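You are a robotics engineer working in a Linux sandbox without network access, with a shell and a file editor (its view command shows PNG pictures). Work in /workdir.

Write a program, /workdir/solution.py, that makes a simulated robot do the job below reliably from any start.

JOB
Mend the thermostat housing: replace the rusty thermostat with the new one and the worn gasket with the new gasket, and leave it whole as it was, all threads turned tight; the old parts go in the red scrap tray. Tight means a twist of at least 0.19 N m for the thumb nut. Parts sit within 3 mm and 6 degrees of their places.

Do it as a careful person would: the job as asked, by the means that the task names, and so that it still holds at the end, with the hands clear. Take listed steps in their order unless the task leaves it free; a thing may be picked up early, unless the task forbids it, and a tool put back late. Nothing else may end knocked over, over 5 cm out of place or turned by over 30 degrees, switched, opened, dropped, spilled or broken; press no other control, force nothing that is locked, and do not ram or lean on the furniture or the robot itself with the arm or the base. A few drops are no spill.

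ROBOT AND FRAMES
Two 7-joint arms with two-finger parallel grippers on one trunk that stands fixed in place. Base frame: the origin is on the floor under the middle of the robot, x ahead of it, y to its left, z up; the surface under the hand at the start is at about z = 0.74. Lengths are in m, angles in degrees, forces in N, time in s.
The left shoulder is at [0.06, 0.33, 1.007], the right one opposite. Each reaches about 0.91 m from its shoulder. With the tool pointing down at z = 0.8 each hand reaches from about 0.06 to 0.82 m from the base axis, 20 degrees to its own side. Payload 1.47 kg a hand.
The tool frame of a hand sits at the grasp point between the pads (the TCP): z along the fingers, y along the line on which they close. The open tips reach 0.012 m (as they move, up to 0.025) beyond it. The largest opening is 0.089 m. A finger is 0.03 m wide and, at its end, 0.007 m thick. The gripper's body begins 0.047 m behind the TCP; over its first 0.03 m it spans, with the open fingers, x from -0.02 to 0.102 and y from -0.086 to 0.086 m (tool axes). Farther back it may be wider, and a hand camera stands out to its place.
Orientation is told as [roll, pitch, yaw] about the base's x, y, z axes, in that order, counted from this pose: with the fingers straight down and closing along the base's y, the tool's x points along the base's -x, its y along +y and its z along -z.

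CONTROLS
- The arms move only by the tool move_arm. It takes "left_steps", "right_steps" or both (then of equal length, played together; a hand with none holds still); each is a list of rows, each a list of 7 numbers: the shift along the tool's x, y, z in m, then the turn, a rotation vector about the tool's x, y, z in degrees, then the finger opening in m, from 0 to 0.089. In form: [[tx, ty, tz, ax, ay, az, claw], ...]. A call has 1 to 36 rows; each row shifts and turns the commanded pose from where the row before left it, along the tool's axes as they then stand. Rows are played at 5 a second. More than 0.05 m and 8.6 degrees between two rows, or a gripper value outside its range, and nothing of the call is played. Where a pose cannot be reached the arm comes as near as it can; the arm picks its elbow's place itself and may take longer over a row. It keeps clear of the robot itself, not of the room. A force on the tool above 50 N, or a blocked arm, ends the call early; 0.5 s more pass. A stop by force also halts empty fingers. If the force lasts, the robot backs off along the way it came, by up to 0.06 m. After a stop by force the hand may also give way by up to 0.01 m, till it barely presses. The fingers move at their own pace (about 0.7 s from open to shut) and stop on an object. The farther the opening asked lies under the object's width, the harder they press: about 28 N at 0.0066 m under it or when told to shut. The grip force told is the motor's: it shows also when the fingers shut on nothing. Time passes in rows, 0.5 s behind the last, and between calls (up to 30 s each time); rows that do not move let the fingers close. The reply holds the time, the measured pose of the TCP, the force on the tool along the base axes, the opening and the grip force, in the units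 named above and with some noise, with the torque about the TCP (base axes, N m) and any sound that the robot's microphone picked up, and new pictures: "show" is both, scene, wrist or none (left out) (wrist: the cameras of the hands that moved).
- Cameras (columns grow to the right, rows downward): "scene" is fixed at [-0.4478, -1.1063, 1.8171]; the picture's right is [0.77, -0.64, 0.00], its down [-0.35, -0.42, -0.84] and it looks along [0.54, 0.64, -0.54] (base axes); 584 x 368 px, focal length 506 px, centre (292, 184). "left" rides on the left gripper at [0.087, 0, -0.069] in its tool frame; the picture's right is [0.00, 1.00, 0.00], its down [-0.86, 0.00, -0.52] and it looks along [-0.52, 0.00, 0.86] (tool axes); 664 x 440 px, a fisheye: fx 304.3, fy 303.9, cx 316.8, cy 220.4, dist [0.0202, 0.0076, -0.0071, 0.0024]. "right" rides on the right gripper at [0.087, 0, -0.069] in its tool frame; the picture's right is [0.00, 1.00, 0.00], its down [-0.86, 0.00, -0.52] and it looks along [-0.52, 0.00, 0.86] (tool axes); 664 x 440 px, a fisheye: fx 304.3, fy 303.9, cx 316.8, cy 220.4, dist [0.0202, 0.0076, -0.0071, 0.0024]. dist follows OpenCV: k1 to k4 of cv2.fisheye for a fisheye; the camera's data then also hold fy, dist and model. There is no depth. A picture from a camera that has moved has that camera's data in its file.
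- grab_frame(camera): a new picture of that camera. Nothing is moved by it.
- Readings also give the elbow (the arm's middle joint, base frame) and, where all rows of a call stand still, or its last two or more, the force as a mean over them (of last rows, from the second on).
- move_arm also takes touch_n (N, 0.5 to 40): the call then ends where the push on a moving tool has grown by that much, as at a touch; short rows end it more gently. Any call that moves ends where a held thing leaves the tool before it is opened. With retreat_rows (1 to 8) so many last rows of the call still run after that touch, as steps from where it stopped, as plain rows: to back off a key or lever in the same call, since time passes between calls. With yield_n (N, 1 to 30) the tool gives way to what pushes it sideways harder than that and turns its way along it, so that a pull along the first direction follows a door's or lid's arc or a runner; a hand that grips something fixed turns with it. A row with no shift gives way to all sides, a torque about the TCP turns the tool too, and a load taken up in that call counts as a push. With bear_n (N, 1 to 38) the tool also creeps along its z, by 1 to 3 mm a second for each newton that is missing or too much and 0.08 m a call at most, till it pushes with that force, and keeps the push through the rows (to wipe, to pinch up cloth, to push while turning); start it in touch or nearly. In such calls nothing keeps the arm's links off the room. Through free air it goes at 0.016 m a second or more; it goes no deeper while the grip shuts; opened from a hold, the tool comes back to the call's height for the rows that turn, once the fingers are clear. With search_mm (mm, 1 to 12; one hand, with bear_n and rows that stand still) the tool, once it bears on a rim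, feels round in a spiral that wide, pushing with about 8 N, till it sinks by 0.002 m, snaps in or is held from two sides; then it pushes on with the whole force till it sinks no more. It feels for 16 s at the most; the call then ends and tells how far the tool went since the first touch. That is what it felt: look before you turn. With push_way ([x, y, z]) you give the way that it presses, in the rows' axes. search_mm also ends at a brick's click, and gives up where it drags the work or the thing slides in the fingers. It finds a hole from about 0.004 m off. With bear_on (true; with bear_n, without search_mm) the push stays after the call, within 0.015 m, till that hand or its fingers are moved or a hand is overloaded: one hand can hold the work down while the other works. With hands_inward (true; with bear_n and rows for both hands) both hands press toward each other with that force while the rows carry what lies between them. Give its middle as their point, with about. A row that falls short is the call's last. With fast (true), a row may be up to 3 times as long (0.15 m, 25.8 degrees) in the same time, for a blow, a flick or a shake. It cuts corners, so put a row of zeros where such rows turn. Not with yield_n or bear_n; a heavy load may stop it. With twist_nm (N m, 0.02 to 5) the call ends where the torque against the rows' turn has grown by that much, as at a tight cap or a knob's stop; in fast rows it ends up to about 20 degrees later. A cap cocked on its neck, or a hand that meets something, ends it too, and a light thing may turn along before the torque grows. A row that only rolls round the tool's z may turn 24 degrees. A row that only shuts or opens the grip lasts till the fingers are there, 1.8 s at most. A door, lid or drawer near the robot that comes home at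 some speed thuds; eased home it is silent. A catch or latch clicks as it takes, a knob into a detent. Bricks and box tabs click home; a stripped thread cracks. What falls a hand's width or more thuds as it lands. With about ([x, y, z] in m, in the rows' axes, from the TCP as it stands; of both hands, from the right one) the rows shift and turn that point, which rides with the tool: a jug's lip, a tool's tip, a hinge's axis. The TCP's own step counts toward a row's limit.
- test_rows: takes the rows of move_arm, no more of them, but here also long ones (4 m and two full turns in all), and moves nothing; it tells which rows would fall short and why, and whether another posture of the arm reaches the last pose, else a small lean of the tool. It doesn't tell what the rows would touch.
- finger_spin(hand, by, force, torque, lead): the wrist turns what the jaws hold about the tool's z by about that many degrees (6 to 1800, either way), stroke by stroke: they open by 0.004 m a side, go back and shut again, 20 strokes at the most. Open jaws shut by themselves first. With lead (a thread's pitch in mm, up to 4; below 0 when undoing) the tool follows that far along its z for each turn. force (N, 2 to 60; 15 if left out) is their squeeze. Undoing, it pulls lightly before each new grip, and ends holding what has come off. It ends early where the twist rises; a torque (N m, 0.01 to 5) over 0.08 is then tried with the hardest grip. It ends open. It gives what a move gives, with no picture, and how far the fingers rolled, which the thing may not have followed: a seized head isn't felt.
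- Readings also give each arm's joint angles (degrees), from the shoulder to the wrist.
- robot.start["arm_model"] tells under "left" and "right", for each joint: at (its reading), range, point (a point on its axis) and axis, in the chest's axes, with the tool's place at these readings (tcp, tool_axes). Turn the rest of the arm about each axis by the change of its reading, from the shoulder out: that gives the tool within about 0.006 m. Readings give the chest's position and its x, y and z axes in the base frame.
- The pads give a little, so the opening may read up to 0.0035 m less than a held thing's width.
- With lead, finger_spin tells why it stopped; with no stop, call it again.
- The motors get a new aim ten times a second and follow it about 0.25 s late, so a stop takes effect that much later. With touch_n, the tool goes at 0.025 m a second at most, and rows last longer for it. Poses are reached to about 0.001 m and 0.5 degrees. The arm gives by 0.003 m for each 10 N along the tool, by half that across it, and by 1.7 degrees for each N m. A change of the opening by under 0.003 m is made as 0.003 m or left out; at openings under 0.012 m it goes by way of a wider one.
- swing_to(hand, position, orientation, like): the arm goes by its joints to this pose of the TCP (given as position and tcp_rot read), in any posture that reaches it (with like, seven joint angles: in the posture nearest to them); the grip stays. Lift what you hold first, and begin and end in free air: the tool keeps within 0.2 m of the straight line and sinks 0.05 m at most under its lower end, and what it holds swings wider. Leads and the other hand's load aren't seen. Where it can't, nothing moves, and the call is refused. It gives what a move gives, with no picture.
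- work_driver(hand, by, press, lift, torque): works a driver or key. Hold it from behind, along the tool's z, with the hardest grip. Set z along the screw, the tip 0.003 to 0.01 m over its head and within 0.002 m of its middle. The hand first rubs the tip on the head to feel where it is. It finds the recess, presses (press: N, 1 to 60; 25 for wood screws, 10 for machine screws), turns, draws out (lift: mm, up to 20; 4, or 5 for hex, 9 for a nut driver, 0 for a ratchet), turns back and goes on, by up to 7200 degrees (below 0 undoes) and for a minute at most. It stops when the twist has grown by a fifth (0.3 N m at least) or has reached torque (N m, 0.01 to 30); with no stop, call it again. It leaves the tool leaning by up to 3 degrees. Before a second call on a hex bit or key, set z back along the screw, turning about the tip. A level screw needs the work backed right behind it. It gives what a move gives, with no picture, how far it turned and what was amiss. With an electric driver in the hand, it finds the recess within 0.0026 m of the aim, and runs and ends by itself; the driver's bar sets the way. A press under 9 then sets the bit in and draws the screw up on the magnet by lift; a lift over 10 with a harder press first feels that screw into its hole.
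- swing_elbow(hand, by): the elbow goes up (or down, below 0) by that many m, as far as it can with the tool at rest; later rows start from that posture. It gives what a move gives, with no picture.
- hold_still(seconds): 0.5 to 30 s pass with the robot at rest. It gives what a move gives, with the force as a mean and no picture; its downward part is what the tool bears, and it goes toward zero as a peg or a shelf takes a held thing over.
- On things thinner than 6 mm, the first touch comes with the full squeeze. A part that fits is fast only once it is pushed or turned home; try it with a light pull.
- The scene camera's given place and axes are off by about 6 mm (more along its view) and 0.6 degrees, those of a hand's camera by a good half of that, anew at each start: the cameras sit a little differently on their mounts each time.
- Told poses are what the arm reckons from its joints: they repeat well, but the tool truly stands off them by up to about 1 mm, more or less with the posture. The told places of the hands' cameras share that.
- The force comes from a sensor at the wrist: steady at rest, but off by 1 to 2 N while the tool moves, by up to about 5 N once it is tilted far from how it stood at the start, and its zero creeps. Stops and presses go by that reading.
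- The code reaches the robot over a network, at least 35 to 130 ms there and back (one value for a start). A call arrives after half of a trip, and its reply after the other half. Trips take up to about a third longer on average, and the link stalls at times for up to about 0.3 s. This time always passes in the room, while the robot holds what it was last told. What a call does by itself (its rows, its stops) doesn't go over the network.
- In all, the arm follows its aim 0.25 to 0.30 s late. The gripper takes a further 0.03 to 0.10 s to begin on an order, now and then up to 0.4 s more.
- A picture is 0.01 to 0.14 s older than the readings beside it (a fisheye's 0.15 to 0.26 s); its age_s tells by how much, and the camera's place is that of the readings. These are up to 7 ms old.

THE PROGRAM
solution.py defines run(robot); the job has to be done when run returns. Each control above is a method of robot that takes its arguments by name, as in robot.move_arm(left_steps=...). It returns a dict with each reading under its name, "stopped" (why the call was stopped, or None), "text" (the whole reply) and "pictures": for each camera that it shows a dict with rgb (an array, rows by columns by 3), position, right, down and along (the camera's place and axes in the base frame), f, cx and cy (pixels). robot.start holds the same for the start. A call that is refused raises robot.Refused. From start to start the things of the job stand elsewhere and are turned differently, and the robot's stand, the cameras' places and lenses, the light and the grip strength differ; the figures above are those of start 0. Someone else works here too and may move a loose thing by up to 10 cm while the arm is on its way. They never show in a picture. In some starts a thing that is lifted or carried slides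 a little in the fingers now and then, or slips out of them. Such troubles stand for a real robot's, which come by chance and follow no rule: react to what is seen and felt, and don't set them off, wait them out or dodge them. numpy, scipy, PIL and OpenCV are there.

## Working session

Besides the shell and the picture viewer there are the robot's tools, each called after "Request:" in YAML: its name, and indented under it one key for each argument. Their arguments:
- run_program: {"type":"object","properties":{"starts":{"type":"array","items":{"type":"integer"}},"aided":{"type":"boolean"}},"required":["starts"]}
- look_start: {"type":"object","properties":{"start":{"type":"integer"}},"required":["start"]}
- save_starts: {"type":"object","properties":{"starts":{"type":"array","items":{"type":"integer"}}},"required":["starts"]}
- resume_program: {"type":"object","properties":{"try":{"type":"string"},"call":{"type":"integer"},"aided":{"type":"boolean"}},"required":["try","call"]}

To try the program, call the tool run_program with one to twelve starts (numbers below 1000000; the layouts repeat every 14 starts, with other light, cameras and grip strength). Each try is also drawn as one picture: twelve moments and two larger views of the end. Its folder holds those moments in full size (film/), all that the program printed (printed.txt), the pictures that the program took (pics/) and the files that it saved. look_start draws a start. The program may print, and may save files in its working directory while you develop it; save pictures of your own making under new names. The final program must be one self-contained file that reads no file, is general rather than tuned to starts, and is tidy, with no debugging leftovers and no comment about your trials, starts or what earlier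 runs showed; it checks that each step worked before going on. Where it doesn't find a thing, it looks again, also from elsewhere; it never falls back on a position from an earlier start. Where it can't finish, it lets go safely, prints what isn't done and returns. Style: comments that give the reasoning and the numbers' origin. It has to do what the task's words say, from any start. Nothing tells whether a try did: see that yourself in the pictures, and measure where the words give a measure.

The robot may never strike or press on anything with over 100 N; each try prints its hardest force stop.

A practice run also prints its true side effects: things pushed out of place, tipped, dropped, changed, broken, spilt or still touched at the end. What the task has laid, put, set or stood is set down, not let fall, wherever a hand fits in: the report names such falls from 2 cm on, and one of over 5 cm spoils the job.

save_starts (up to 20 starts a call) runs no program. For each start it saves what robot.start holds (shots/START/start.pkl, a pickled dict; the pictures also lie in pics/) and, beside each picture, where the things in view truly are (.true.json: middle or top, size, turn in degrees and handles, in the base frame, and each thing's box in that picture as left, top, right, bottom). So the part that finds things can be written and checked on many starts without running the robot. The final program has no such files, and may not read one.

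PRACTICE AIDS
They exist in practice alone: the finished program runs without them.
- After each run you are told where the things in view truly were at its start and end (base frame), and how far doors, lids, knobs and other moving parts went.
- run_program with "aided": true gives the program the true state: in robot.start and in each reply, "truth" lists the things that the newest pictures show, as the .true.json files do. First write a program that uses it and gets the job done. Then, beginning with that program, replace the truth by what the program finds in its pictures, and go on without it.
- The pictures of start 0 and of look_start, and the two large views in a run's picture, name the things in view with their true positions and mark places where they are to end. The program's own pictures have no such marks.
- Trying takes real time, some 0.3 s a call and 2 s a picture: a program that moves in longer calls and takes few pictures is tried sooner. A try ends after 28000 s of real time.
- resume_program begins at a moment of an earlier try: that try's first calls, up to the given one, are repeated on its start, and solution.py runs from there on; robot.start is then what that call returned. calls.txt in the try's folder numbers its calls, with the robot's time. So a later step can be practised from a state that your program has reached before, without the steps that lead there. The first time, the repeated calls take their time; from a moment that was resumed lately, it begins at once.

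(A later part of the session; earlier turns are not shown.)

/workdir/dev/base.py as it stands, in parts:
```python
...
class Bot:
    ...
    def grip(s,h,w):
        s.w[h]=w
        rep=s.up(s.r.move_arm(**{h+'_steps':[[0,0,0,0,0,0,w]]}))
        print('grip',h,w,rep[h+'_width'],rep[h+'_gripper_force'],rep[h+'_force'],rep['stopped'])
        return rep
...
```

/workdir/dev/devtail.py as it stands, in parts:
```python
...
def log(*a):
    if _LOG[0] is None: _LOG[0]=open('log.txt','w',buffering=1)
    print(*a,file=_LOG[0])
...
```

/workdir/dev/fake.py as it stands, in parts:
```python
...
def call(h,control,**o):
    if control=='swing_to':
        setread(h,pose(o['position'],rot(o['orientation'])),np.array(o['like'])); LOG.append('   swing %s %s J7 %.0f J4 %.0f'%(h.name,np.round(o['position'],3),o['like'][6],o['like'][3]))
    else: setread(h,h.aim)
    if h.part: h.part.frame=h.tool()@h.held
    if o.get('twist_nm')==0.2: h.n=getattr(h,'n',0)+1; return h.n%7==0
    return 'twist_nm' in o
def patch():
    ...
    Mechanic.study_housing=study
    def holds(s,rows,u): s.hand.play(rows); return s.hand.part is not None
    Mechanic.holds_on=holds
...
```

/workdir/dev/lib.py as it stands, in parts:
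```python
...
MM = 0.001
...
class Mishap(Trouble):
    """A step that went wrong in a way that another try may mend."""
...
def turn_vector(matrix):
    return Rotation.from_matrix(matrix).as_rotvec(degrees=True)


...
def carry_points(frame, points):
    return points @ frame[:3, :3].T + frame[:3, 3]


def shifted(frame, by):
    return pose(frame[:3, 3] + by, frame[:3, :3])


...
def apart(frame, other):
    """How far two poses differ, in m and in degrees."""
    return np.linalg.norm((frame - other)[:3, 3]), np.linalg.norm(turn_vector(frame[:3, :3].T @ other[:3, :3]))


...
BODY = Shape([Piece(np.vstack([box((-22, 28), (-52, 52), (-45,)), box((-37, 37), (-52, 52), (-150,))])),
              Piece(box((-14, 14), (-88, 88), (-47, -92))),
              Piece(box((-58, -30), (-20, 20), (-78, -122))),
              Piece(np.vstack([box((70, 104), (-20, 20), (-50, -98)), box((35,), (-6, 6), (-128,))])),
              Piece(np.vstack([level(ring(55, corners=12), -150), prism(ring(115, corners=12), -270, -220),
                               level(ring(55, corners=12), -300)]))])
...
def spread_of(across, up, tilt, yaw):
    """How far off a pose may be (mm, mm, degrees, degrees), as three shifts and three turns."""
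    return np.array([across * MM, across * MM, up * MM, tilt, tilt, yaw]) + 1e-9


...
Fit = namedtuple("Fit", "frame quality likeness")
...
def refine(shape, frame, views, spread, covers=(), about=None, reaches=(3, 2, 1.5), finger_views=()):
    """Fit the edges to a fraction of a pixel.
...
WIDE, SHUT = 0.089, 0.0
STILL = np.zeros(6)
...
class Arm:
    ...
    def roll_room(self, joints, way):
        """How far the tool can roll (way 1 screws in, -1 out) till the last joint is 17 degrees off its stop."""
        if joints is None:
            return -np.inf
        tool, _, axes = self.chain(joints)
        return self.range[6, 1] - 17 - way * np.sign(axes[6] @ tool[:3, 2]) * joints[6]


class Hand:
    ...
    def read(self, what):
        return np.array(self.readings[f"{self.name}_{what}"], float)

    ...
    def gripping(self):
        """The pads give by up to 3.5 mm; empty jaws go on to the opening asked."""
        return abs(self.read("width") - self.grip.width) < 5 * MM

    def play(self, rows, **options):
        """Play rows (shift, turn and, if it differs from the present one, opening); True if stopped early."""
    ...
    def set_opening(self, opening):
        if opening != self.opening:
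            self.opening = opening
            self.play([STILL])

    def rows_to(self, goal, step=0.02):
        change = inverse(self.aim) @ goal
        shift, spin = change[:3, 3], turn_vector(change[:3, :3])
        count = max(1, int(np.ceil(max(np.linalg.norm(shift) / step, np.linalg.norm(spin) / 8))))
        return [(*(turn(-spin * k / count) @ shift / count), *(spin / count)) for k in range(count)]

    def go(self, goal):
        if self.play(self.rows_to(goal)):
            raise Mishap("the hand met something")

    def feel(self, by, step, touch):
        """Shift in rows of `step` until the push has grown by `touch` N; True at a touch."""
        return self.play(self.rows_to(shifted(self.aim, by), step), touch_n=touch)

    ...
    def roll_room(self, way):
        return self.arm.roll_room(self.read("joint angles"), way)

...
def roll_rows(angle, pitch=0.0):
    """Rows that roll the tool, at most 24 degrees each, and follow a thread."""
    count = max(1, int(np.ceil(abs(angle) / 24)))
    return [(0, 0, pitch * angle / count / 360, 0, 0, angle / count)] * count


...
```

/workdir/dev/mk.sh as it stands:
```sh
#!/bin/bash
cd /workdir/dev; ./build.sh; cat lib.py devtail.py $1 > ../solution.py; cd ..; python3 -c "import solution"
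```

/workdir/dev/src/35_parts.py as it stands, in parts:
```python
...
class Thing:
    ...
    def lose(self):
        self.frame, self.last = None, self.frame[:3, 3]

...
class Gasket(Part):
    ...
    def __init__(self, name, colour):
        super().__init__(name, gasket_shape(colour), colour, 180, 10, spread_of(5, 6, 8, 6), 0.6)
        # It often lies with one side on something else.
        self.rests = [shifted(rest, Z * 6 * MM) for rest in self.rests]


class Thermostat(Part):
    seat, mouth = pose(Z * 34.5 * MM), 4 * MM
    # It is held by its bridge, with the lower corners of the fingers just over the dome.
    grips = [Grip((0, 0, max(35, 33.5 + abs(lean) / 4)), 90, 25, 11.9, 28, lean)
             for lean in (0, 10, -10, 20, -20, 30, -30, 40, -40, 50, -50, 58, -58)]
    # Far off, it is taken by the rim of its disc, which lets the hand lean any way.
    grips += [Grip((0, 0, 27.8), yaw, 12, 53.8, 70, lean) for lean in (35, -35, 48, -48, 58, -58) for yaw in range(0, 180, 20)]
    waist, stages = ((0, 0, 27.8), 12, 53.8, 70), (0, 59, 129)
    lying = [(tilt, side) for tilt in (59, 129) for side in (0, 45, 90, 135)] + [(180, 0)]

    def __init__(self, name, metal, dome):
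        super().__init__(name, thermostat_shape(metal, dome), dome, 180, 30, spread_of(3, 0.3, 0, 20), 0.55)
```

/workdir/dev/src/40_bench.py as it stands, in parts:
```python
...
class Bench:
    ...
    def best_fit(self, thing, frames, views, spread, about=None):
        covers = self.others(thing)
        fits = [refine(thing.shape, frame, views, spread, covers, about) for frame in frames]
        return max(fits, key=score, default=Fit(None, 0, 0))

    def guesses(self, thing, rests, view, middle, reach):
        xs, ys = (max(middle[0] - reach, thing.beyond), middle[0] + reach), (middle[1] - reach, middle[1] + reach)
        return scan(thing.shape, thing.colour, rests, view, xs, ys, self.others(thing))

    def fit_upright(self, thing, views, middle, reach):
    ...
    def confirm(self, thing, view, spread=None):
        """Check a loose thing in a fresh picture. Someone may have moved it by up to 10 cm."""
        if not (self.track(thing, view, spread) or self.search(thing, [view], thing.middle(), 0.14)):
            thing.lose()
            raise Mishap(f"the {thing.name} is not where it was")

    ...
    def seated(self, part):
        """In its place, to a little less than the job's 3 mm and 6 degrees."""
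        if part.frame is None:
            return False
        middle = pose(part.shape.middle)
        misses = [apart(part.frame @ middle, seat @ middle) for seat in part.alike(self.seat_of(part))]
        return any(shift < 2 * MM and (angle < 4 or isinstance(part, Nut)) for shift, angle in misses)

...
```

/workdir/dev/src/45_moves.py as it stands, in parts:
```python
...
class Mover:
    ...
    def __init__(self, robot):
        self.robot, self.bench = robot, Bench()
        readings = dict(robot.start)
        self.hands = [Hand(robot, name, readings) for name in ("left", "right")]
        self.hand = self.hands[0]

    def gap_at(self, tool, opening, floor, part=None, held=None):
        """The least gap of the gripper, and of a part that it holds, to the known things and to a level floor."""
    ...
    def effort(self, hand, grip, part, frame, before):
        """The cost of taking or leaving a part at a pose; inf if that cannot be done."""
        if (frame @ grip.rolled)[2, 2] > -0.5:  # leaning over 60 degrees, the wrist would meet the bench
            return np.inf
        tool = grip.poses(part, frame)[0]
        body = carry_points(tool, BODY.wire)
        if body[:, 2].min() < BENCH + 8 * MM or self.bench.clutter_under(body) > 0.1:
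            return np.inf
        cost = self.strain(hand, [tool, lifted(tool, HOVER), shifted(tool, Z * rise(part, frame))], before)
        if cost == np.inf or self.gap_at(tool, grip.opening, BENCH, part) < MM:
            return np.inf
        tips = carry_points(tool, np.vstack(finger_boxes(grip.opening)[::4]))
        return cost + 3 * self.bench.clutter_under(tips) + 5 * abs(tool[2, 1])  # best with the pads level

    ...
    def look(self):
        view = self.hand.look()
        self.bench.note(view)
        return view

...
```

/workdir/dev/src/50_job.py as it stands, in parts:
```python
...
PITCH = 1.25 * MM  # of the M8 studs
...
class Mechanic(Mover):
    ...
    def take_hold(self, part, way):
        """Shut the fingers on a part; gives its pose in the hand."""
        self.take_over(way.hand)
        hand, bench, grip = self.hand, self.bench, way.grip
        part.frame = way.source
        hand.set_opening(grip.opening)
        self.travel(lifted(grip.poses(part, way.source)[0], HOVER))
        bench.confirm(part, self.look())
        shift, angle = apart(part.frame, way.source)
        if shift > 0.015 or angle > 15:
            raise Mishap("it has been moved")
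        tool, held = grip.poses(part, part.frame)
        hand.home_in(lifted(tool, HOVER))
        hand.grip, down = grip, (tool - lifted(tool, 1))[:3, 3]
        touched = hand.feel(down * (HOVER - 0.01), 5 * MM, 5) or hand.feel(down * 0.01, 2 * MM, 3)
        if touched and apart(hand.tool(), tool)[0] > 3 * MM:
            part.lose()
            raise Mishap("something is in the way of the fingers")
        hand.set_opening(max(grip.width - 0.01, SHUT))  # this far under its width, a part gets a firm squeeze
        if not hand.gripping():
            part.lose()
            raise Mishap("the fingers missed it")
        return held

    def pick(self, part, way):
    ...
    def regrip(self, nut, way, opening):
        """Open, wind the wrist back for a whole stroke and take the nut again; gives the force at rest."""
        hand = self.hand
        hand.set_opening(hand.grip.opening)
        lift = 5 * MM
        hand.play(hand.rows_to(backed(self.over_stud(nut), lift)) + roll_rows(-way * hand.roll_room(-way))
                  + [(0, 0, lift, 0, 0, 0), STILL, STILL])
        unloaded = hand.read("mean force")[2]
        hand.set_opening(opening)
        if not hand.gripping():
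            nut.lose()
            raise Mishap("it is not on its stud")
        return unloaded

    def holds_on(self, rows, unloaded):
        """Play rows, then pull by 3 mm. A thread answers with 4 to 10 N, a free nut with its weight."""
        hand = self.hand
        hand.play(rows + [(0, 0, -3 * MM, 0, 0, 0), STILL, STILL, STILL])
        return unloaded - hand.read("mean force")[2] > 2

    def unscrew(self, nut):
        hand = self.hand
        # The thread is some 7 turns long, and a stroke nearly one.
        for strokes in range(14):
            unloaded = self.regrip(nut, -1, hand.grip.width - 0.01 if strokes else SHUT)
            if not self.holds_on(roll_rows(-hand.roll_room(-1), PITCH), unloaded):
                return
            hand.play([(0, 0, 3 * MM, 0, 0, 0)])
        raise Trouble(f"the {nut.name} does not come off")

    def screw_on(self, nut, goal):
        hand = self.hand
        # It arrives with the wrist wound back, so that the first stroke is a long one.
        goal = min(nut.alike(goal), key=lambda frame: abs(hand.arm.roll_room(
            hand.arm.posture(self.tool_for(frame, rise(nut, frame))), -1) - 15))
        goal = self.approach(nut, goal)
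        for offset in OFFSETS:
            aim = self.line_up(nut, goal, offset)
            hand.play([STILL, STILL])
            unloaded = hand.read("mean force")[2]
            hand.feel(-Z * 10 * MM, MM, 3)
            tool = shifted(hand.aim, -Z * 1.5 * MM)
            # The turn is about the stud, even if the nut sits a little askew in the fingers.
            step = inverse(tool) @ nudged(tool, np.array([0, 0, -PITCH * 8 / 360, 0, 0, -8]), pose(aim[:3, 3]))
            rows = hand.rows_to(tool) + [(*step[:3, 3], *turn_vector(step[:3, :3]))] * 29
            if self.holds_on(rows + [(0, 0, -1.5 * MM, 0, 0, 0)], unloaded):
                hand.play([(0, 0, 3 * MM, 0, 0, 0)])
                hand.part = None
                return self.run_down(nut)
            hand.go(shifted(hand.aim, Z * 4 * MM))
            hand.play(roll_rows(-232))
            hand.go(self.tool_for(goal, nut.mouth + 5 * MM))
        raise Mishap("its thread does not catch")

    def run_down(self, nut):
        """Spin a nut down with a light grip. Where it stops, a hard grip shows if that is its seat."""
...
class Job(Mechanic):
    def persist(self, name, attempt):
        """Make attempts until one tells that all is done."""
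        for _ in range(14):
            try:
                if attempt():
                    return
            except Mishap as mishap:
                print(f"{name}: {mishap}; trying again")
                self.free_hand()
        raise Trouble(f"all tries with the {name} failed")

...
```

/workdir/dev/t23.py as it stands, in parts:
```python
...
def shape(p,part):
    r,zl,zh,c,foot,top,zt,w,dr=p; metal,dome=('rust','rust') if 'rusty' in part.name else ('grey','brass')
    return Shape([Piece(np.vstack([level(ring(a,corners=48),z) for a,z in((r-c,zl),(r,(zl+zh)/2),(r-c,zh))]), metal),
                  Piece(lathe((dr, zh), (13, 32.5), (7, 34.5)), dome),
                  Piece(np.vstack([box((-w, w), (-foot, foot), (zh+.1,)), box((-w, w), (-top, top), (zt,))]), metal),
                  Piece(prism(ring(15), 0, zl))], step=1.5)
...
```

View /tmp/a.png

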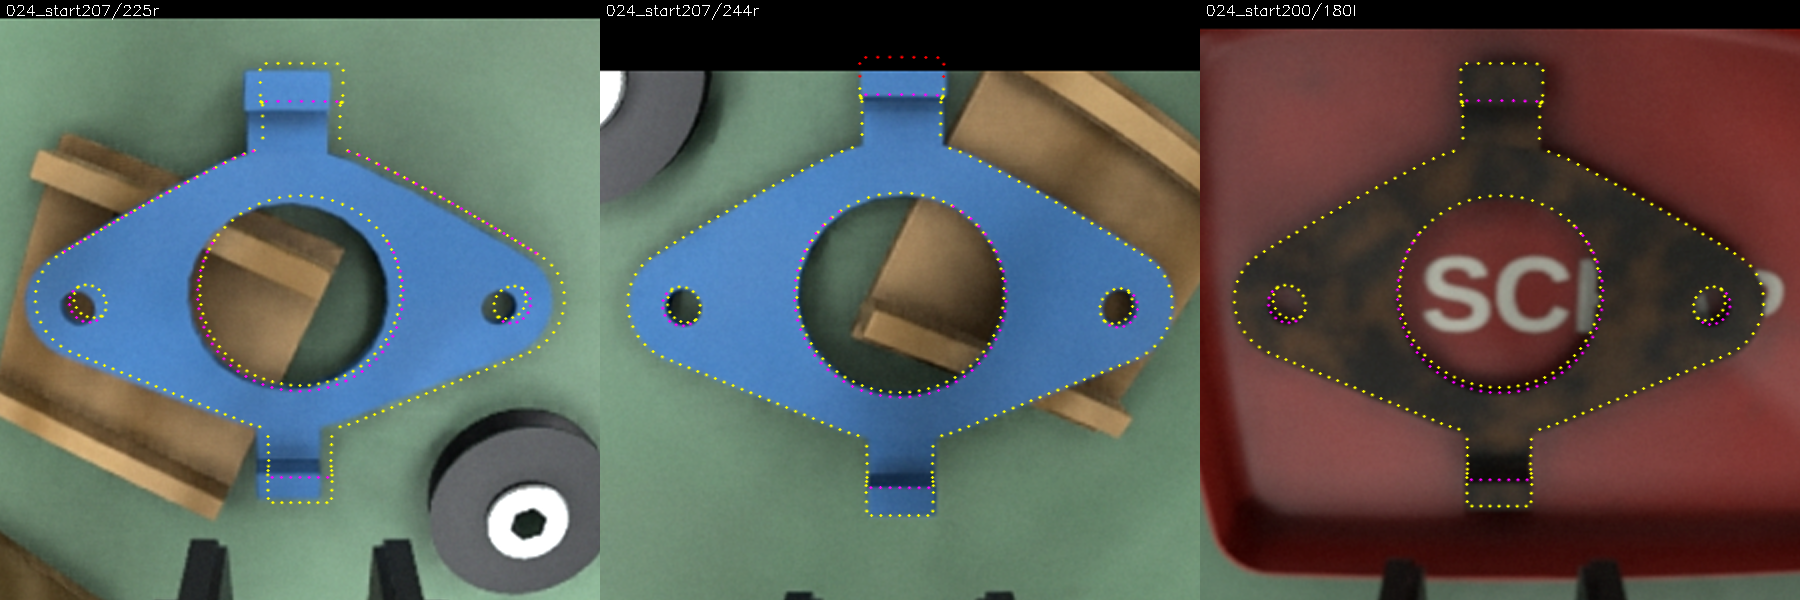

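```bash
cd /workdir/dev; cat > margins.py <<'E'
import re,glob,sys,collections
import numpy as np
D=collections.defaultdict(list)
for f in sorted(sum([glob.glob(f'/workdir/runs/{r}_start*/log.txt') for r in sys.argv[1:]],[])):
    ctx=''; call=0; cur={}; let=False
    def flush():
        for name,(s,z) in cur.items(): D[(name,ctx,z)].append((s,f.split('/')[3][:3]+'/'+f.split('/')[3][9:],call))
        cur.clear()
    for l in open(f):
        m=re.match(r'\s+fit (.*?) q([\d.]+) l([\d.]+) s([\d.]+) \[\s*([-\d.]+)\s+([-\d.]+)\s+([-\d.]+)\s*\]',l)
        if m:
            n=m[1].replace('left ','').replace('right ',''); s=float(m[4]); z=float(m[7])
            if s>cur.get(n,(0,0))[0]: cur[n]=(s,'low' if z<(795 if 'outlet' in n else 775) else 'high')
            continue
        m=re.match(r'\s+(\d+) +[\d.]+ [lr] ',l)
        if m: flush(); call=int(m[1])
        elif re.match(r'[A-Z_]+',l): flush(); ctx=l.split()[0]
for k in sorted(D):
    v=sorted(D[k]); print('%-17s %-9s %-4s n%3d med %.2f'%(*k,len(v),np.median([x[0] for x in v])),' '.join('%.2f@%s:%d'%x for x in v[:4]))
E
python3 margins.py 021 024
```

```text
housing                     high n 24 med 0.52 0.41@024/201:0 0.42@021/107:0 0.43@021/102:0 0.44@021/112:0
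housing           LINE_UP   high n111 med 0.63 0.47@024/204:261 0.48@024/200:296 0.49@021/102:275 0.49@024/200:224
leaflet                     high n 24 med 0.74 0.57@021/107:0 0.63@024/208:0 0.65@021/112:0 0.66@021/104:0
new gasket                  low  n 24 med 0.81 0.68@024/201:0 0.71@021/107:0 0.73@024/202:0 0.74@021/104:0
new gasket        FIND      low  n  2 med 0.91 0.89@024/207:241 0.93@024/207:237
new gasket        INSERT    high n 22 med 0.84 0.81@021/103:220 0.82@021/107:219 0.82@021/110:238 0.82@024/201:217
new gasket        LINE_UP   high n 44 med 0.86 0.82@024/201:220 0.83@021/100:217 0.83@021/103:223 0.83@021/110:241
new gasket        PARK      low  n 19 med 0.92 0.87@021/100:207 0.87@024/200:240 0.88@021/102:210 0.88@021/104:211
new gasket        PICK      low  n 10 med 0.88 0.85@021/107:210 0.85@024/205:207 0.86@024/201:210 0.87@021/103:210
new gasket        SET_DOWN  high n  5 med 0.92 0.85@021/104:219 0.91@024/202:257 0.92@024/208:217 0.93@024/203:246
new gasket        SET_DOWN  low  n  5 med 0.93 0.91@024/202:263 0.92@024/208:223 0.93@021/104:225 0.96@021/110:225
new thermostat              low  n 24 med 0.63 0.57@021/107:0 0.57@024/201:0 0.59@021/100:0 0.59@021/112:0
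new thermostat    FIND      low  n  8 med 0.70 0.65@024/202:201 0.66@024/202:197 0.68@021/108:193 0.70@021/108:197
new thermostat    INSERT    high n 22 med 0.64 0.60@024/200:221 0.61@024/205:193 0.62@021/103:196 0.62@021/110:190
new thermostat    LINE_UP   high n 44 med 0.60 0.50@024/205:196 0.51@021/103:199 0.51@021/117:198 0.51@024/200:224
new thermostat    PARK      low  n  9 med 0.79 0.64@024/211:193 0.68@024/207:191 0.70@024/207:195 0.71@024/201:184
new thermostat    PICK      low  n 23 med 0.76 0.59@024/202:204 0.66@021/102:181 0.67@024/204:176 0.68@024/200:211
new thermostat    SET_DOWN  high n  1 med 0.59 0.59@024/202:213
new thermostat    SET_DOWN  low  n  1 med 0.73 0.73@024/202:219
rusty thermostat  PARK      high n  1 med 0.51 0.51@024/209:173
rusty thermostat  PICK      high n 22 med 0.50 0.38@021/104:164 0.41@024/208:162 0.45@021/102:163 0.45@021/109:163
rusty thermostat  SET_DOWN  high n 23 med 0.73 0.58@024/211:179 0.64@024/200:202 0.65@021/102:173 0.65@021/106:174
rusty thermostat  SET_DOWN  low  n 23 med 0.58 0.51@024/200:208 0.52@021/103:180 0.52@021/110:178 0.52@021/112:185
scrap tray                  low  n 24 med 0.80 0.67@021/112:0 0.68@024/201:0 0.70@021/103:0 0.71@024/211:0
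scrap tray        SET_DOWN  low  n 46 med 0.83 0.63@024/202:174 0.65@021/112:179 0.65@021/117:154 0.66@024/203:161
thumb nut         CHECK_NUT high n 44 med 0.58 0.44@024/204:365 0.45@024/200:398 0.46@024/208:392 0.49@021/112:391
thumb nut         FIND      low  n  2 med 0.73 0.71@024/108:108 0.75@024/108:104
thumb nut         LINE_UP   high n 44 med 0.76 0.65@024/204:261 0.67@021/109:268 0.68@024/200:296 0.69@021/110:291
thumb nut         PARK      high n  1 med 0.60 0.60@024/209:73
thumb nut         PARK      low  n  6 med 0.71 0.65@021/109:119 0.69@021/109:123 0.69@024/204:248 0.73@021/109:333
thumb nut         PICK      high n 47 med 0.58 0.53@021/108:9 0.54@021/104:9 0.54@024/200:9 0.54@024/204:9
thumb nut         PICK      low  n 46 med 0.71 0.43@021/109:353 0.59@024/201:310 0.63@024/205:275 0.64@021/110:336
thumb nut         SCREW_ON  high n 44 med 0.77 0.67@024/204:258 0.69@024/209:266 0.72@021/109:265 0.72@024/210:292
thumb nut         SET_DOWN  high n 49 med 0.76 0.59@021/109:361 0.69@024/204:55 0.71@021/109:381 0.72@021/104:58
thumb nut         SET_DOWN  low  n 49 med 0.70 0.45@021/109:350 0.57@021/109:367 0.59@024/204:61 0.60@021/110:61
thumb nut         TIGHTEN   high n 10 med 0.58 0.57@021/102:515 0.57@021/104:458 0.58@021/102:467 0.58@021/102:498
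water outlet      FIND      high n 26 med 0.47 0.44@024/108:384 0.45@024/108:185 0.45@024/108:333 0.45@024/108:355
water outlet      FIND      low  n  6 med 0.70 0.57@024/210:140 0.68@024/205:243 0.70@024/211:143 0.70@024/211:147
water outlet      INSERT    high n 22 med 0.90 0.87@024/200:273 0.87@024/209:241 0.88@021/103:245 0.88@021/107:242
water outlet      LINE_UP   high n 45 med 0.86 0.40@024/208:276 0.41@024/201:247 0.43@024/200:281 0.45@021/106:255
water outlet      PARK      high n 25 med 0.41 0.38@021/107:5 0.38@021/109:5 0.39@021/100:5 0.39@021/101:5
water outlet      PARK      low  n  7 med 0.62 0.58@021/102:235 0.60@024/200:265 0.61@021/112:259 0.62@021/109:229
water outlet      PICK      high n 36 med 0.42 0.38@021/104:126 0.38@024/204:121 0.39@024/200:126 0.39@024/208:124
water outlet      PICK      low  n 19 med 0.58 0.47@024/210:147 0.51@024/201:228 0.51@024/205:228 0.54@021/110:252
water outlet      SET_DOWN  high n 23 med 0.65 0.45@024/210:159 0.55@021/104:134 0.60@024/204:131 0.62@024/200:134
water outlet      SET_DOWN  low  n 22 med 0.60 0.52@021/110:137 0.57@024/204:137 0.57@024/210:165 0.58@021/102:140
worn gasket       FIND      high n  2 med 0.53 0.52@024/200:160 0.54@024/200:156
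worn gasket       FIND      low  n  2 med 0.59 0.57@024/200:185 0.61@024/200:189
worn gasket       PICK      high n 24 med 0.63 0.54@021/103:143 0.56@021/109:146 0.58@024/200:163 0.58@024/201:141
worn gasket       SET_DOWN  high n 23 med 0.73 0.68@024/200:174 0.69@021/102:154 0.69@021/112:160 0.69@024/204:149
worn gasket       SET_DOWN  low  n 23 med 0.59 0.44@024/200:180 0.50@021/112:166 0.53@021/102:160 0.54@021/107:159
```

```bash
cd /workdir/dev; python3 - <<'E'
def sub(f,a,b):
    s=open('src/'+f).read(); assert s.count(a)==1,(f,a,s.count(a)); open('src/'+f,'w').write(s.replace(a,b))
sub('50_job.py','''        """Open, wind the wrist back for a whole stroke and take the nut again; gives the force at rest."""''','''        """Open, wind the wrist back for a whole stroke and take the nut again."""''')
sub('50_job.py','''                  + [(0, 0, lift, 0, 0, 0), STILL, STILL])
        unloaded = hand.read("mean force")[2]
''','''                  + [(0, 0, lift, 0, 0, 0)])
''')
sub('50_job.py','''            raise Mishap("it is not on its stud")
        return unloaded

    def holds_on(self, rows, unloaded):
        """Play rows, then pull by 3 mm. A thread answers with 4 to 10 N, a free nut with its weight."""
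        hand = self.hand
        hand.play(rows + [(0, 0, -3 * MM, 0, 0, 0), STILL, STILL, STILL])
        return unloaded - hand.read("mean force")[2] > 2
''','''            raise Mishap("it is not on its stud")

    def holds_on(self):
        """Pull at the nut: a thread stops the hand, a free nut comes along."""
        return self.hand.feel(Z * 10 * MM, MM, 7)
''')
sub('50_job.py','''            unloaded = self.regrip(nut, -1, hand.grip.width - 0.01 if strokes else SHUT)
            if not self.holds_on(roll_rows(-hand.roll_room(-1), PITCH), unloaded):
                return
            hand.play([(0, 0, 3 * MM, 0, 0, 0)])
''','''            self.regrip(nut, -1, hand.grip.width - 0.01 if strokes else SHUT)
            hand.play(roll_rows(-hand.roll_room(-1), PITCH))
            if not self.holds_on():
                return
''')
sub('50_job.py','''            hand.play([STILL, STILL])
            unloaded = hand.read("mean force")[2]
''','')
sub('50_job.py','''            rows = hand.rows_to(tool) + [(*step[:3, 3], *turn_vector(step[:3, :3]))] * 29
            if self.holds_on(rows + [(0, 0, -1.5 * MM, 0, 0, 0)], unloaded):
                hand.play([(0, 0, 3 * MM, 0, 0, 0)])
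                hand.part = None
                return self.run_down(nut)
            hand.go(shifted(hand.aim, Z * 4 * MM))
''','''            hand.play(hand.rows_to(tool) + [(*step[:3, 3], *turn_vector(step[:3, :3]))] * 29 + [(0, 0, -1.5 * MM, 0, 0, 0)])
            if self.holds_on():
                hand.part = None
                return self.run_down(nut)
''')
# seated parts need no proof
sub('50_job.py','''        bench.confirm(part, self.look())
        shift, angle''','''        # Nobody moves what sits in the housing, and little of it may be seen; the fingers will tell.
        (bench.track if bench.seated(part) else bench.confirm)(part, self.look())
        shift, angle''')
sub('50_job.py','''            part.lose()
            raise Mishap("something is in the way of the fingers")
        hand.set_opening(max(grip.width - 0.01, SHUT))  # this far under its width, a part gets a firm squeeze
        if not hand.gripping():
            part.lose()
            raise Mishap("the fingers missed it")
        return held
''','''            fault = "something is in the way of the fingers"
        else:
            hand.set_opening(max(grip.width - 0.01, SHUT))  # this far under its width, a part gets a firm squeeze
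            if hand.gripping():
                return held
            fault = "the fingers missed it"
        self.failed.append(tool)
        part.lose()
        raise Mishap(fault)
''')
sub('50_job.py','''        """Make attempts until one tells that all is done."""
''','''        """Make attempts until one tells that all is done."""
        self.failed = []
''')
sub('45_moves.py','''        self.hand = self.hands[0]
''','''        self.hand = self.hands[0]
        self.failed = []  # poses of the tool at which the present part could not be taken
''')
sub('45_moves.py','''        body = carry_points(tool, BODY.wire)
''','''        if any(np.all(np.less(apart(tool, other), (4 * MM, 8))) for other in self.failed):
            return np.inf
        body = carry_points(tool, BODY.wire)
''')
sub('35_parts.py','90, 25, 11.9, 28, lean)','90, 25, 11.9, 30, lean)')
sub('35_parts.py','spread_of(5, 6, 8, 6), 0.6)','spread_of(5, 6, 8, 6), 0.5)')
sub('40_bench.py','''        fits = [refine(thing.shape, frame, views, spread, covers, about) for frame in frames]
        return max(fits, key=score, default=Fit(None, 0, 0))
''','''        fits = [refine(thing.shape, frame, views, spread, covers, about) for frame in frames]
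        # A fit that lands on the thing's twin, such as the other nut, does not count.
        taken = [other.middle() for other in self.parts if other is not thing and other.frame is not None]
        fits = [fit for fit in fits if all(np.linalg.norm(carry_points(fit.frame, thing.shape.middle) - middle) > 8 * MM
                                           for middle in taken if thing in self.parts)]
        return max(fits, key=score, default=Fit(thing.frame, 0, 0))
''')
E
grep -n "def holds" -A2 fake.py; sed -i 's/def holds(s,rows,u): s.hand.play(rows); return/def holds(s): return/; s/==0.2: h.n/==0.16: h.n/' fake.py; grep -n "Fit(None\|fit.frame" src/*.py; sed -n 1,40p devtail.py | grep -n describe
```

```text
31:    def holds(s,rows,u): s.hand.play(rows); return s.hand.part is not None
32-    Mechanic.holds_on=holds
33-def surveyed(i):
src/40_bench.py:83:        fits = [fit for fit in fits if all(np.linalg.norm(carry_points(fit.frame, thing.shape.middle) - middle) > 8 * MM
src/40_bench.py:119:            thing.frame = fit.frame
src/40_bench.py:135:            thing.frame = fit.frame
src/50_job.py:23:        self.place_housing(fit.frame)
src/50_job.py:24:        hand.housing = fit.frame
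src/50_job.py:51:                    middle = carry_points(fit.frame, thing.shape.middle)
src/50_job.py:56:                thing.frame = fit.frame
35:def describe(thing,frame):
```

```bash
cd /workdir/dev; python3 - <<'E'
def sub(f,a,b):
    s=open('src/'+f).read(); assert s.count(a)==1,(f,a,s.count(a)); open('src/'+f,'w').write(s.replace(a,b))
sub('40_bench.py','''        # A fit that lands on the thing's twin, such as the other nut, does not count.
        taken = [other.middle() for other in self.parts if other is not thing and other.frame is not None]
        fits = [fit for fit in fits if all(np.linalg.norm(carry_points(fit.frame, thing.shape.middle) - middle) > 8 * MM
                                           for middle in taken if thing in self.parts)]
''','''        # A fit that lands on a twin, such as the other nut, does not count.
        for twin in self.things:
            if isinstance(thing, Part) and type(twin) is type(thing) and twin is not thing and twin.frame is not None:
                fits = [fit for fit in fits
                        if np.linalg.norm(carry_points(fit.frame, thing.shape.middle) - twin.middle()) > 0.01]
''')
E
./mk.sh; python3 fake.py 0 3 10
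```

```text
start 3 ok 9.6s swings 43
start 10 ok 10.4s swings 47
```

Request:
run_program:
  starts: [108,206,212,213,214,215,216,217,218,219,220,221]
  aided: true

```text
start 108: the program ran to its end; ended at 870 s after 440 calls; force stops 0; side effects: none; picture: runs/025_start108/film.png
truly, at the start (base frame, m): new thermostat middle [0.799, 0.015, 0.763], turned 4.0 degrees; new gasket middle [0.737, -0.276, 0.762], turned -70.0 degrees; water outlet middle [0.7, 0.12, 0.855], turned -90.0 degrees; thumb nut middle [0.695, 0.174, 0.834], turned -90.0 degrees; thumb nut middle [0.695, 0.066, 0.834], turned -90.0 degrees; worn gasket middle [0.695, 0.12, 0.81], turned -90.0 degrees; red scrap tray top [0.638, 0.387, 0.744], turned -100.0 degrees
truly, at the end (base frame, m): new gasket middle [0.695, 0.12, 0.81], turned 90.0 degrees; water outlet middle [0.7, 0.12, 0.855], turned -90.0 degrees; thumb nut middle [0.695, 0.174, 0.834], turned -115.0 degrees; thumb nut middle [0.695, 0.066, 0.834], turned 77.0 degrees; rusty thermostat middle [0.656, 0.311, 0.767], turned -70.0 degrees; worn gasket middle [0.644, 0.415, 0.75], turned -100.0 degrees; red scrap tray top [0.638, 0.387, 0.744], turned -100.0 degrees
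The housing is mended.

start 206: the program ran to its end; ended at 1070 s after 527 calls; force stops 0; side effects: none; picture: runs/025_start206/film.png
truly, at the start (base frame, m): new thermostat middle [0.799, 0.015, 0.763], turned 5.0 degrees; new gasket middle [0.737, -0.276, 0.762], turned -70.0 degrees; water outlet middle [0.7, 0.12, 0.855], turned -90.0 degrees; thumb nut middle [0.695, 0.174, 0.834], turned -90.0 degrees; thumb nut middle [0.695, 0.066, 0.834], turned -90.0 degrees; worn gasket middle [0.695, 0.12, 0.81], turned -90.0 degrees; red scrap tray top [0.637, 0.387, 0.744], turned -100.0 degrees
truly, at the end (base frame, m): new gasket middle [0.695, 0.119, 0.81], turned 90.0 degrees; water outlet middle [0.7, 0.121, 0.855], turned -90.0 degrees; thumb nut middle [0.695, 0.174, 0.834], turned 167.0 degrees; thumb nut middle [0.695, 0.066, 0.834], turned 52.0 degrees; rusty thermostat middle [0.654, 0.312, 0.767], turned -70.0 degrees; worn gasket middle [0.65, 0.414, 0.75], turned -100.0 degrees; red scrap tray top [0.637, 0.387, 0.744], turned -100.0 degrees
left thumb nut: the fingers missed it; trying again
left thumb nut: there is no clear way for the hand; trying again
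left thumb nut: there is no clear way for the hand; trying again
The housing is mended.

start 212: the program ran to its end; ended at 750 s after 390 calls; force stops 0; side effects: none; picture: runs/025_start212/film.png
truly, at the start (base frame, m): new thermostat middle [0.466, -0.072, 0.763], turned -80.0 degrees; new gasket middle [0.661, -0.432, 0.756], turned -80.0 degrees; water outlet middle [0.65, 0.02, 0.855], turned -90.0 degrees; thumb nut middle [0.645, 0.074, 0.834], turned -90.0 degrees; thumb nut middle [0.645, -0.034, 0.834], turned -90.0 degrees; worn gasket middle [0.645, 0.02, 0.81], turned -90.0 degrees; red scrap tray top [0.777, 0.227, 0.744], turned -84.0 degrees; belt pulley middle [0.517, -0.38, 0.749], turned -92.0 degrees; drilled block middle [0.625, -0.19, 0.756], turned -90.0 degrees; ribbed board middle [0.665, -0.342, 0.748], turned -72.0 degrees
truly, at the end (base frame, m): new gasket middle [0.645, 0.021, 0.81], turned -90.0 degrees; water outlet middle [0.649, 0.021, 0.855], turned -90.0 degrees; thumb nut middle [0.645, 0.074, 0.834], turned -74.0 degrees; thumb nut middle [0.645, -0.034, 0.834], turned 44.0 degrees; rusty thermostat middle [0.754, 0.155, 0.767], turned -54.0 degrees; worn gasket middle [0.776, 0.256, 0.75], turned -84.0 degrees; red scrap tray top [0.777, 0.227, 0.744], turned -84.0 degrees; belt pulley middle [0.517, -0.38, 0.749], turned -92.0 degrees
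The housing is mended.

start 213: the program ran to its end; ended at 783 s after 427 calls; force stops 0; side effects: none; picture: runs/025_start213/film.png
truly, at the start (base frame, m): new thermostat middle [0.647, -0.119, 0.763], turned -93.0 degrees; new gasket middle [0.344, -0.305, 0.756], turned 22.0 degrees; water outlet middle [0.55, -0.03, 0.855], turned -90.0 degrees; thumb nut middle [0.545, 0.024, 0.834], turned -90.0 degrees; thumb nut middle [0.545, -0.084, 0.834], turned -90.0 degrees; worn gasket middle [0.545, -0.03, 0.81], turned -90.0 degrees; red scrap tray top [0.575, 0.211, 0.744], turned -126.0 degrees; drilled block middle [0.525, -0.24, 0.756], turned -90.0 degrees; belt pulley middle [0.302, -0.341, 0.749], turned -93.0 degrees; ribbed board middle [0.54, -0.405, 0.748], turned -90.0 degrees
truly, at the end (base frame, m): new thermostat middle [0.545, -0.029, 0.798], turned -90.0 degrees; new gasket middle [0.544, -0.03, 0.81], turned -90.0 degrees; water outlet middle [0.55, -0.03, 0.855], turned -90.0 degrees; thumb nut middle [0.545, -0.084, 0.834], turned 36.0 degrees; rusty thermostat middle [0.559, 0.136, 0.767], turned -7.0 degrees; worn gasket middle [0.593, 0.234, 0.75], turned 54.0 degrees; red scrap tray top [0.575, 0.211, 0.744], turned -126.0 degrees; belt pulley middle [0.302, -0.341, 0.749], turned -93.0 degrees; ribbed board middle [0.54, -0.405, 0.748], turned -90.0 degrees
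rusty thermostat: something lies where it was to go; trying again
The housing is mended.

start 214: the program ran to its end; ended at 751 s after 402 calls; force stops 0; side effects: none; picture: runs/025_start214/film.png
truly, at the start (base frame, m): new thermostat middle [0.485, 0.088, 0.763], turned -166.0 degrees; new gasket middle [0.628, -0.265, 0.757], turned -63.0 degrees; water outlet middle [0.6, 0.17, 0.855], turned -90.0 degrees; thumb nut middle [0.595, 0.224, 0.834], turned -90.0 degrees; thumb nut middle [0.595, 0.116, 0.834], turned -90.0 degrees; worn gasket middle [0.595, 0.17, 0.81], turned -90.0 degrees; red scrap tray top [0.562, 0.42, 0.744], turned -50.0 degrees; belt pulley middle [0.467, -0.23, 0.749], turned -92.0 degrees
truly, at the end (base frame, m): new gasket middle [0.594, 0.17, 0.81], turned -90.0 degrees; water outlet middle [0.599, 0.171, 0.855], turned -90.0 degrees; thumb nut middle [0.595, 0.224, 0.834], turned 40.0 degrees; thumb nut middle [0.595, 0.116, 0.834], turned 122.0 degrees; rusty thermostat middle [0.583, 0.348, 0.767], turned -81.0 degrees; worn gasket middle [0.545, 0.442, 0.75], turned -50.0 degrees; red scrap tray top [0.562, 0.42, 0.744], turned -50.0 degrees; red scrap tray middle [0.562, 0.42, 0.752], turned -50.0 degrees; belt pulley middle [0.467, -0.23, 0.749], turned -92.0 degrees
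The housing is mended.

start 215: the program ran to its end; ended at 735 s after 402 calls; force stops 0; side effects: none; picture: runs/025_start215/film.png
truly, at the start (base frame, m): new thermostat middle [0.611, -0.225, 0.763], turned -79.0 degrees; new gasket middle [0.596, -0.473, 0.757], turned 90.0 degrees; water outlet middle [0.55, -0.03, 0.855], turned -90.0 degrees; thumb nut middle [0.545, 0.024, 0.834], turned -90.0 degrees; thumb nut middle [0.545, -0.084, 0.834], turned -90.0 degrees; worn gasket middle [0.545, -0.03, 0.81], turned -90.0 degrees; red scrap tray top [0.61, 0.244, 0.744], turned -72.0 degrees; red scrap tray middle [0.61, 0.244, 0.752], turned -72.0 degrees
truly, at the end (base frame, m): water outlet middle [0.55, -0.03, 0.855], turned -90.0 degrees; thumb nut middle [0.545, 0.024, 0.834], turned 47.0 degrees; rusty thermostat middle [0.604, 0.168, 0.767], turned -71.0 degrees; worn gasket middle [0.608, 0.273, 0.75], turned 108.0 degrees; belt pulley middle [0.417, -0.43, 0.749], turned -92.0 degrees; ribbed board middle [0.555, -0.416, 0.748], turned -60.0 degrees
The housing is mended.

start 216: the program ran to its end; ended at 780 s after 415 calls; force stops 0; side effects: none; picture: runs/025_start216/film.png
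truly, at the start (base frame, m): new thermostat middle [0.466, 0.053, 0.763], turned 147.0 degrees; new gasket middle [0.678, -0.242, 0.757], turned 103.0 degrees; water outlet middle [0.65, 0.17, 0.855], turned -90.0 degrees; thumb nut middle [0.645, 0.224, 0.834], turned -90.0 degrees; thumb nut middle [0.645, 0.116, 0.834], turned -90.0 degrees; worn gasket middle [0.645, 0.17, 0.81], turned -90.0 degrees; red scrap tray top [0.751, 0.452, 0.744], turned -121.0 degrees
truly, at the end (base frame, m): new gasket middle [0.645, 0.169, 0.81], turned -90.0 degrees; water outlet middle [0.649, 0.17, 0.855], turned -90.0 degrees; thumb nut middle [0.645, 0.224, 0.834], turned -46.0 degrees; thumb nut middle [0.645, 0.116, 0.834], turned 13.0 degrees; rusty thermostat middle [0.761, 0.528, 0.767], turned -1.0 degrees; worn gasket middle [0.743, 0.424, 0.75], turned -121.0 degrees; red scrap tray top [0.751, 0.452, 0.744], turned -121.0 degrees
The housing is mended.

start 217: the program ran to its end; ended at 771 s after 410 calls; force stops 0; side effects: none; picture: runs/025_start217/film.png
truly, at the start (base frame, m): new thermostat middle [0.501, 0.037, 0.763], turned 118.0 degrees; new gasket middle [0.761, -0.246, 0.757], turned 158.0 degrees; water outlet middle [0.65, 0.17, 0.855], turned -90.0 degrees; thumb nut middle [0.645, 0.224, 0.834], turned -90.0 degrees; thumb nut middle [0.645, 0.116, 0.834], turned -90.0 degrees; worn gasket middle [0.645, 0.17, 0.81], turned -90.0 degrees; red scrap tray top [0.76, 0.403, 0.744], turned -112.0 degrees; belt pulley middle [0.517, -0.23, 0.749], turned -92.0 degrees; drilled block middle [0.625, -0.04, 0.756], turned -90.0 degrees
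truly, at the end (base frame, m): new gasket middle [0.646, 0.171, 0.81], turned -90.0 degrees; water outlet middle [0.65, 0.17, 0.855], turned -90.0 degrees; thumb nut middle [0.645, 0.224, 0.834], turned -90.0 degrees; thumb nut middle [0.645, 0.116, 0.834], turned 5.0 degrees; rusty thermostat middle [0.757, 0.481, 0.767], turned -22.0 degrees; worn gasket middle [0.751, 0.377, 0.75], turned -112.0 degrees; red scrap tray top [0.76, 0.403, 0.744], turned -112.0 degrees
The housing is mended.

start 218: the program ran to its end; ended at 799 s after 395 calls; force stops 0; side effects: none; picture: runs/025_start218/film.png
truly, at the start (base frame, m): new thermostat middle [0.41, -0.083, 0.763], turned -2.0 degrees; new gasket middle [0.734, -0.363, 0.755], turned -59.0 degrees; water outlet middle [0.6, 0.07, 0.855], turned -90.0 degrees; thumb nut middle [0.595, 0.124, 0.834], turned -90.0 degrees; thumb nut middle [0.595, 0.016, 0.834], turned -90.0 degrees; worn gasket middle [0.595, 0.07, 0.81], turned -90.0 degrees; red scrap tray top [0.602, 0.318, 0.744], turned -77.0 degrees
truly, at the end (base frame, m): new gasket middle [0.595, 0.07, 0.81], turned -90.0 degrees; water outlet middle [0.6, 0.071, 0.855], turned -90.0 degrees; thumb nut middle [0.595, 0.124, 0.834], turned -131.0 degrees; thumb nut middle [0.595, 0.016, 0.834], turned 2.0 degrees; rusty thermostat middle [0.589, 0.243, 0.767], turned -77.0 degrees; worn gasket middle [0.597, 0.345, 0.75], turned -77.0 degrees; red scrap tray top [0.602, 0.318, 0.744], turned -77.0 degrees; belt pulley middle [0.467, -0.33, 0.749], turned -92.0 degrees
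The housing is mended.

start 219: the program ran to its end; ended at 806 s after 411 calls; force stops 0; side effects: none; picture: runs/025_start219/film.png
truly, at the start (base frame, m): new thermostat middle [0.485, -0.355, 0.763], turned 122.0 degrees; new gasket middle [0.542, -0.5, 0.762], turned 105.0 degrees; water outlet middle [0.6, -0.03, 0.855], turned -90.0 degrees; thumb nut middle [0.595, 0.024, 0.834], turned -90.0 degrees; thumb nut middle [0.595, -0.084, 0.834], turned -90.0 degrees; worn gasket middle [0.595, -0.03, 0.81], turned -90.0 degrees; red scrap tray top [0.664, 0.199, 0.744], turned -54.0 degrees
truly, at the end (base frame, m): new gasket middle [0.595, -0.029, 0.81], turned 90.0 degrees; water outlet middle [0.6, -0.03, 0.855], turned -90.0 degrees; thumb nut middle [0.595, 0.024, 0.834], turned 80.0 degrees; thumb nut middle [0.595, -0.084, 0.834], turned 94.0 degrees; rusty thermostat middle [0.68, 0.124, 0.767], turned -85.0 degrees; worn gasket middle [0.65, 0.222, 0.75], turned -55.0 degrees; red scrap tray top [0.664, 0.199, 0.744], turned -54.0 degrees; belt pulley middle [0.495, -0.5, 0.749], turned -69.0 degrees; ribbed board middle [0.597, -0.427, 0.748], turned -66.0 degrees
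The housing is mended.

start 220: the program ran to its end; ended at 897 s after 455 calls; force stops 0; side effects: none; picture: runs/025_start220/film.png
truly, at the start (base frame, m): new thermostat middle [0.799, 0.015, 0.763], turned 5.0 degrees; new gasket middle [0.737, -0.276, 0.762], turned -70.0 degrees; water outlet middle [0.7, 0.12, 0.855], turned -90.0 degrees; thumb nut middle [0.695, 0.174, 0.834], turned -90.0 degrees; thumb nut middle [0.695, 0.066, 0.834], turned -90.0 degrees; worn gasket middle [0.695, 0.12, 0.81], turned -90.0 degrees; red scrap tray top [0.637, 0.387, 0.744], turned -100.0 degrees; belt pulley middle [0.567, -0.28, 0.749], turned -92.0 degrees
truly, at the end (base frame, m): new gasket middle [0.695, 0.12, 0.81], turned 90.0 degrees; water outlet middle [0.7, 0.12, 0.855], turned -90.0 degrees; thumb nut middle [0.695, 0.174, 0.834], turned -51.0 degrees; thumb nut middle [0.695, 0.066, 0.834], turned 63.0 degrees; rusty thermostat middle [0.654, 0.312, 0.767], turned -70.0 degrees; worn gasket middle [0.644, 0.414, 0.75], turned -100.0 degrees; red scrap tray top [0.637, 0.387, 0.744], turned -100.0 degrees
The housing is mended.

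start 221: the program ran to its end; ended at 764 s after 399 calls; force stops 0; side effects: none; picture: runs/025_start221/film.png
truly, at the start (base frame, m): new thermostat middle [0.426, -0.1, 0.763], turned -71.0 degrees; new gasket middle [0.556, -0.389, 0.757], turned 34.0 degrees; water outlet middle [0.6, 0.02, 0.855], turned -90.0 degrees; thumb nut middle [0.595, 0.074, 0.834], turned -90.0 degrees; thumb nut middle [0.595, -0.034, 0.834], turned -90.0 degrees; worn gasket middle [0.595, 0.02, 0.81], turned -90.0 degrees; red scrap tray top [0.484, 0.298, 0.744], turned -59.0 degrees; red scrap tray middle [0.484, 0.298, 0.752], turned -59.0 degrees; drilled block middle [0.575, -0.19, 0.756], turned -90.0 degrees
truly, at the end (base frame, m): new thermostat middle [0.596, 0.021, 0.798], turned -90.0 degrees; new gasket middle [0.595, 0.02, 0.81], turned 90.0 degrees; water outlet middle [0.6, 0.02, 0.855], turned -90.0 degrees; thumb nut middle [0.595, 0.074, 0.834], turned 18.0 degrees; thumb nut middle [0.595, -0.034, 0.834], turned 60.0 degrees; rusty thermostat middle [0.475, 0.373, 0.767], turned -28.0 degrees; worn gasket middle [0.493, 0.27, 0.75], turned -60.0 degrees; red scrap tray top [0.484, 0.298, 0.744], turned -59.0 degrees; belt pulley middle [0.467, -0.38, 0.749], turned -92.0 degrees; red scrap tray middle [0.484, 0.298, 0.752], turned -59.0 degrees
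water outlet: it has been moved; trying again
The housing is mended.
```

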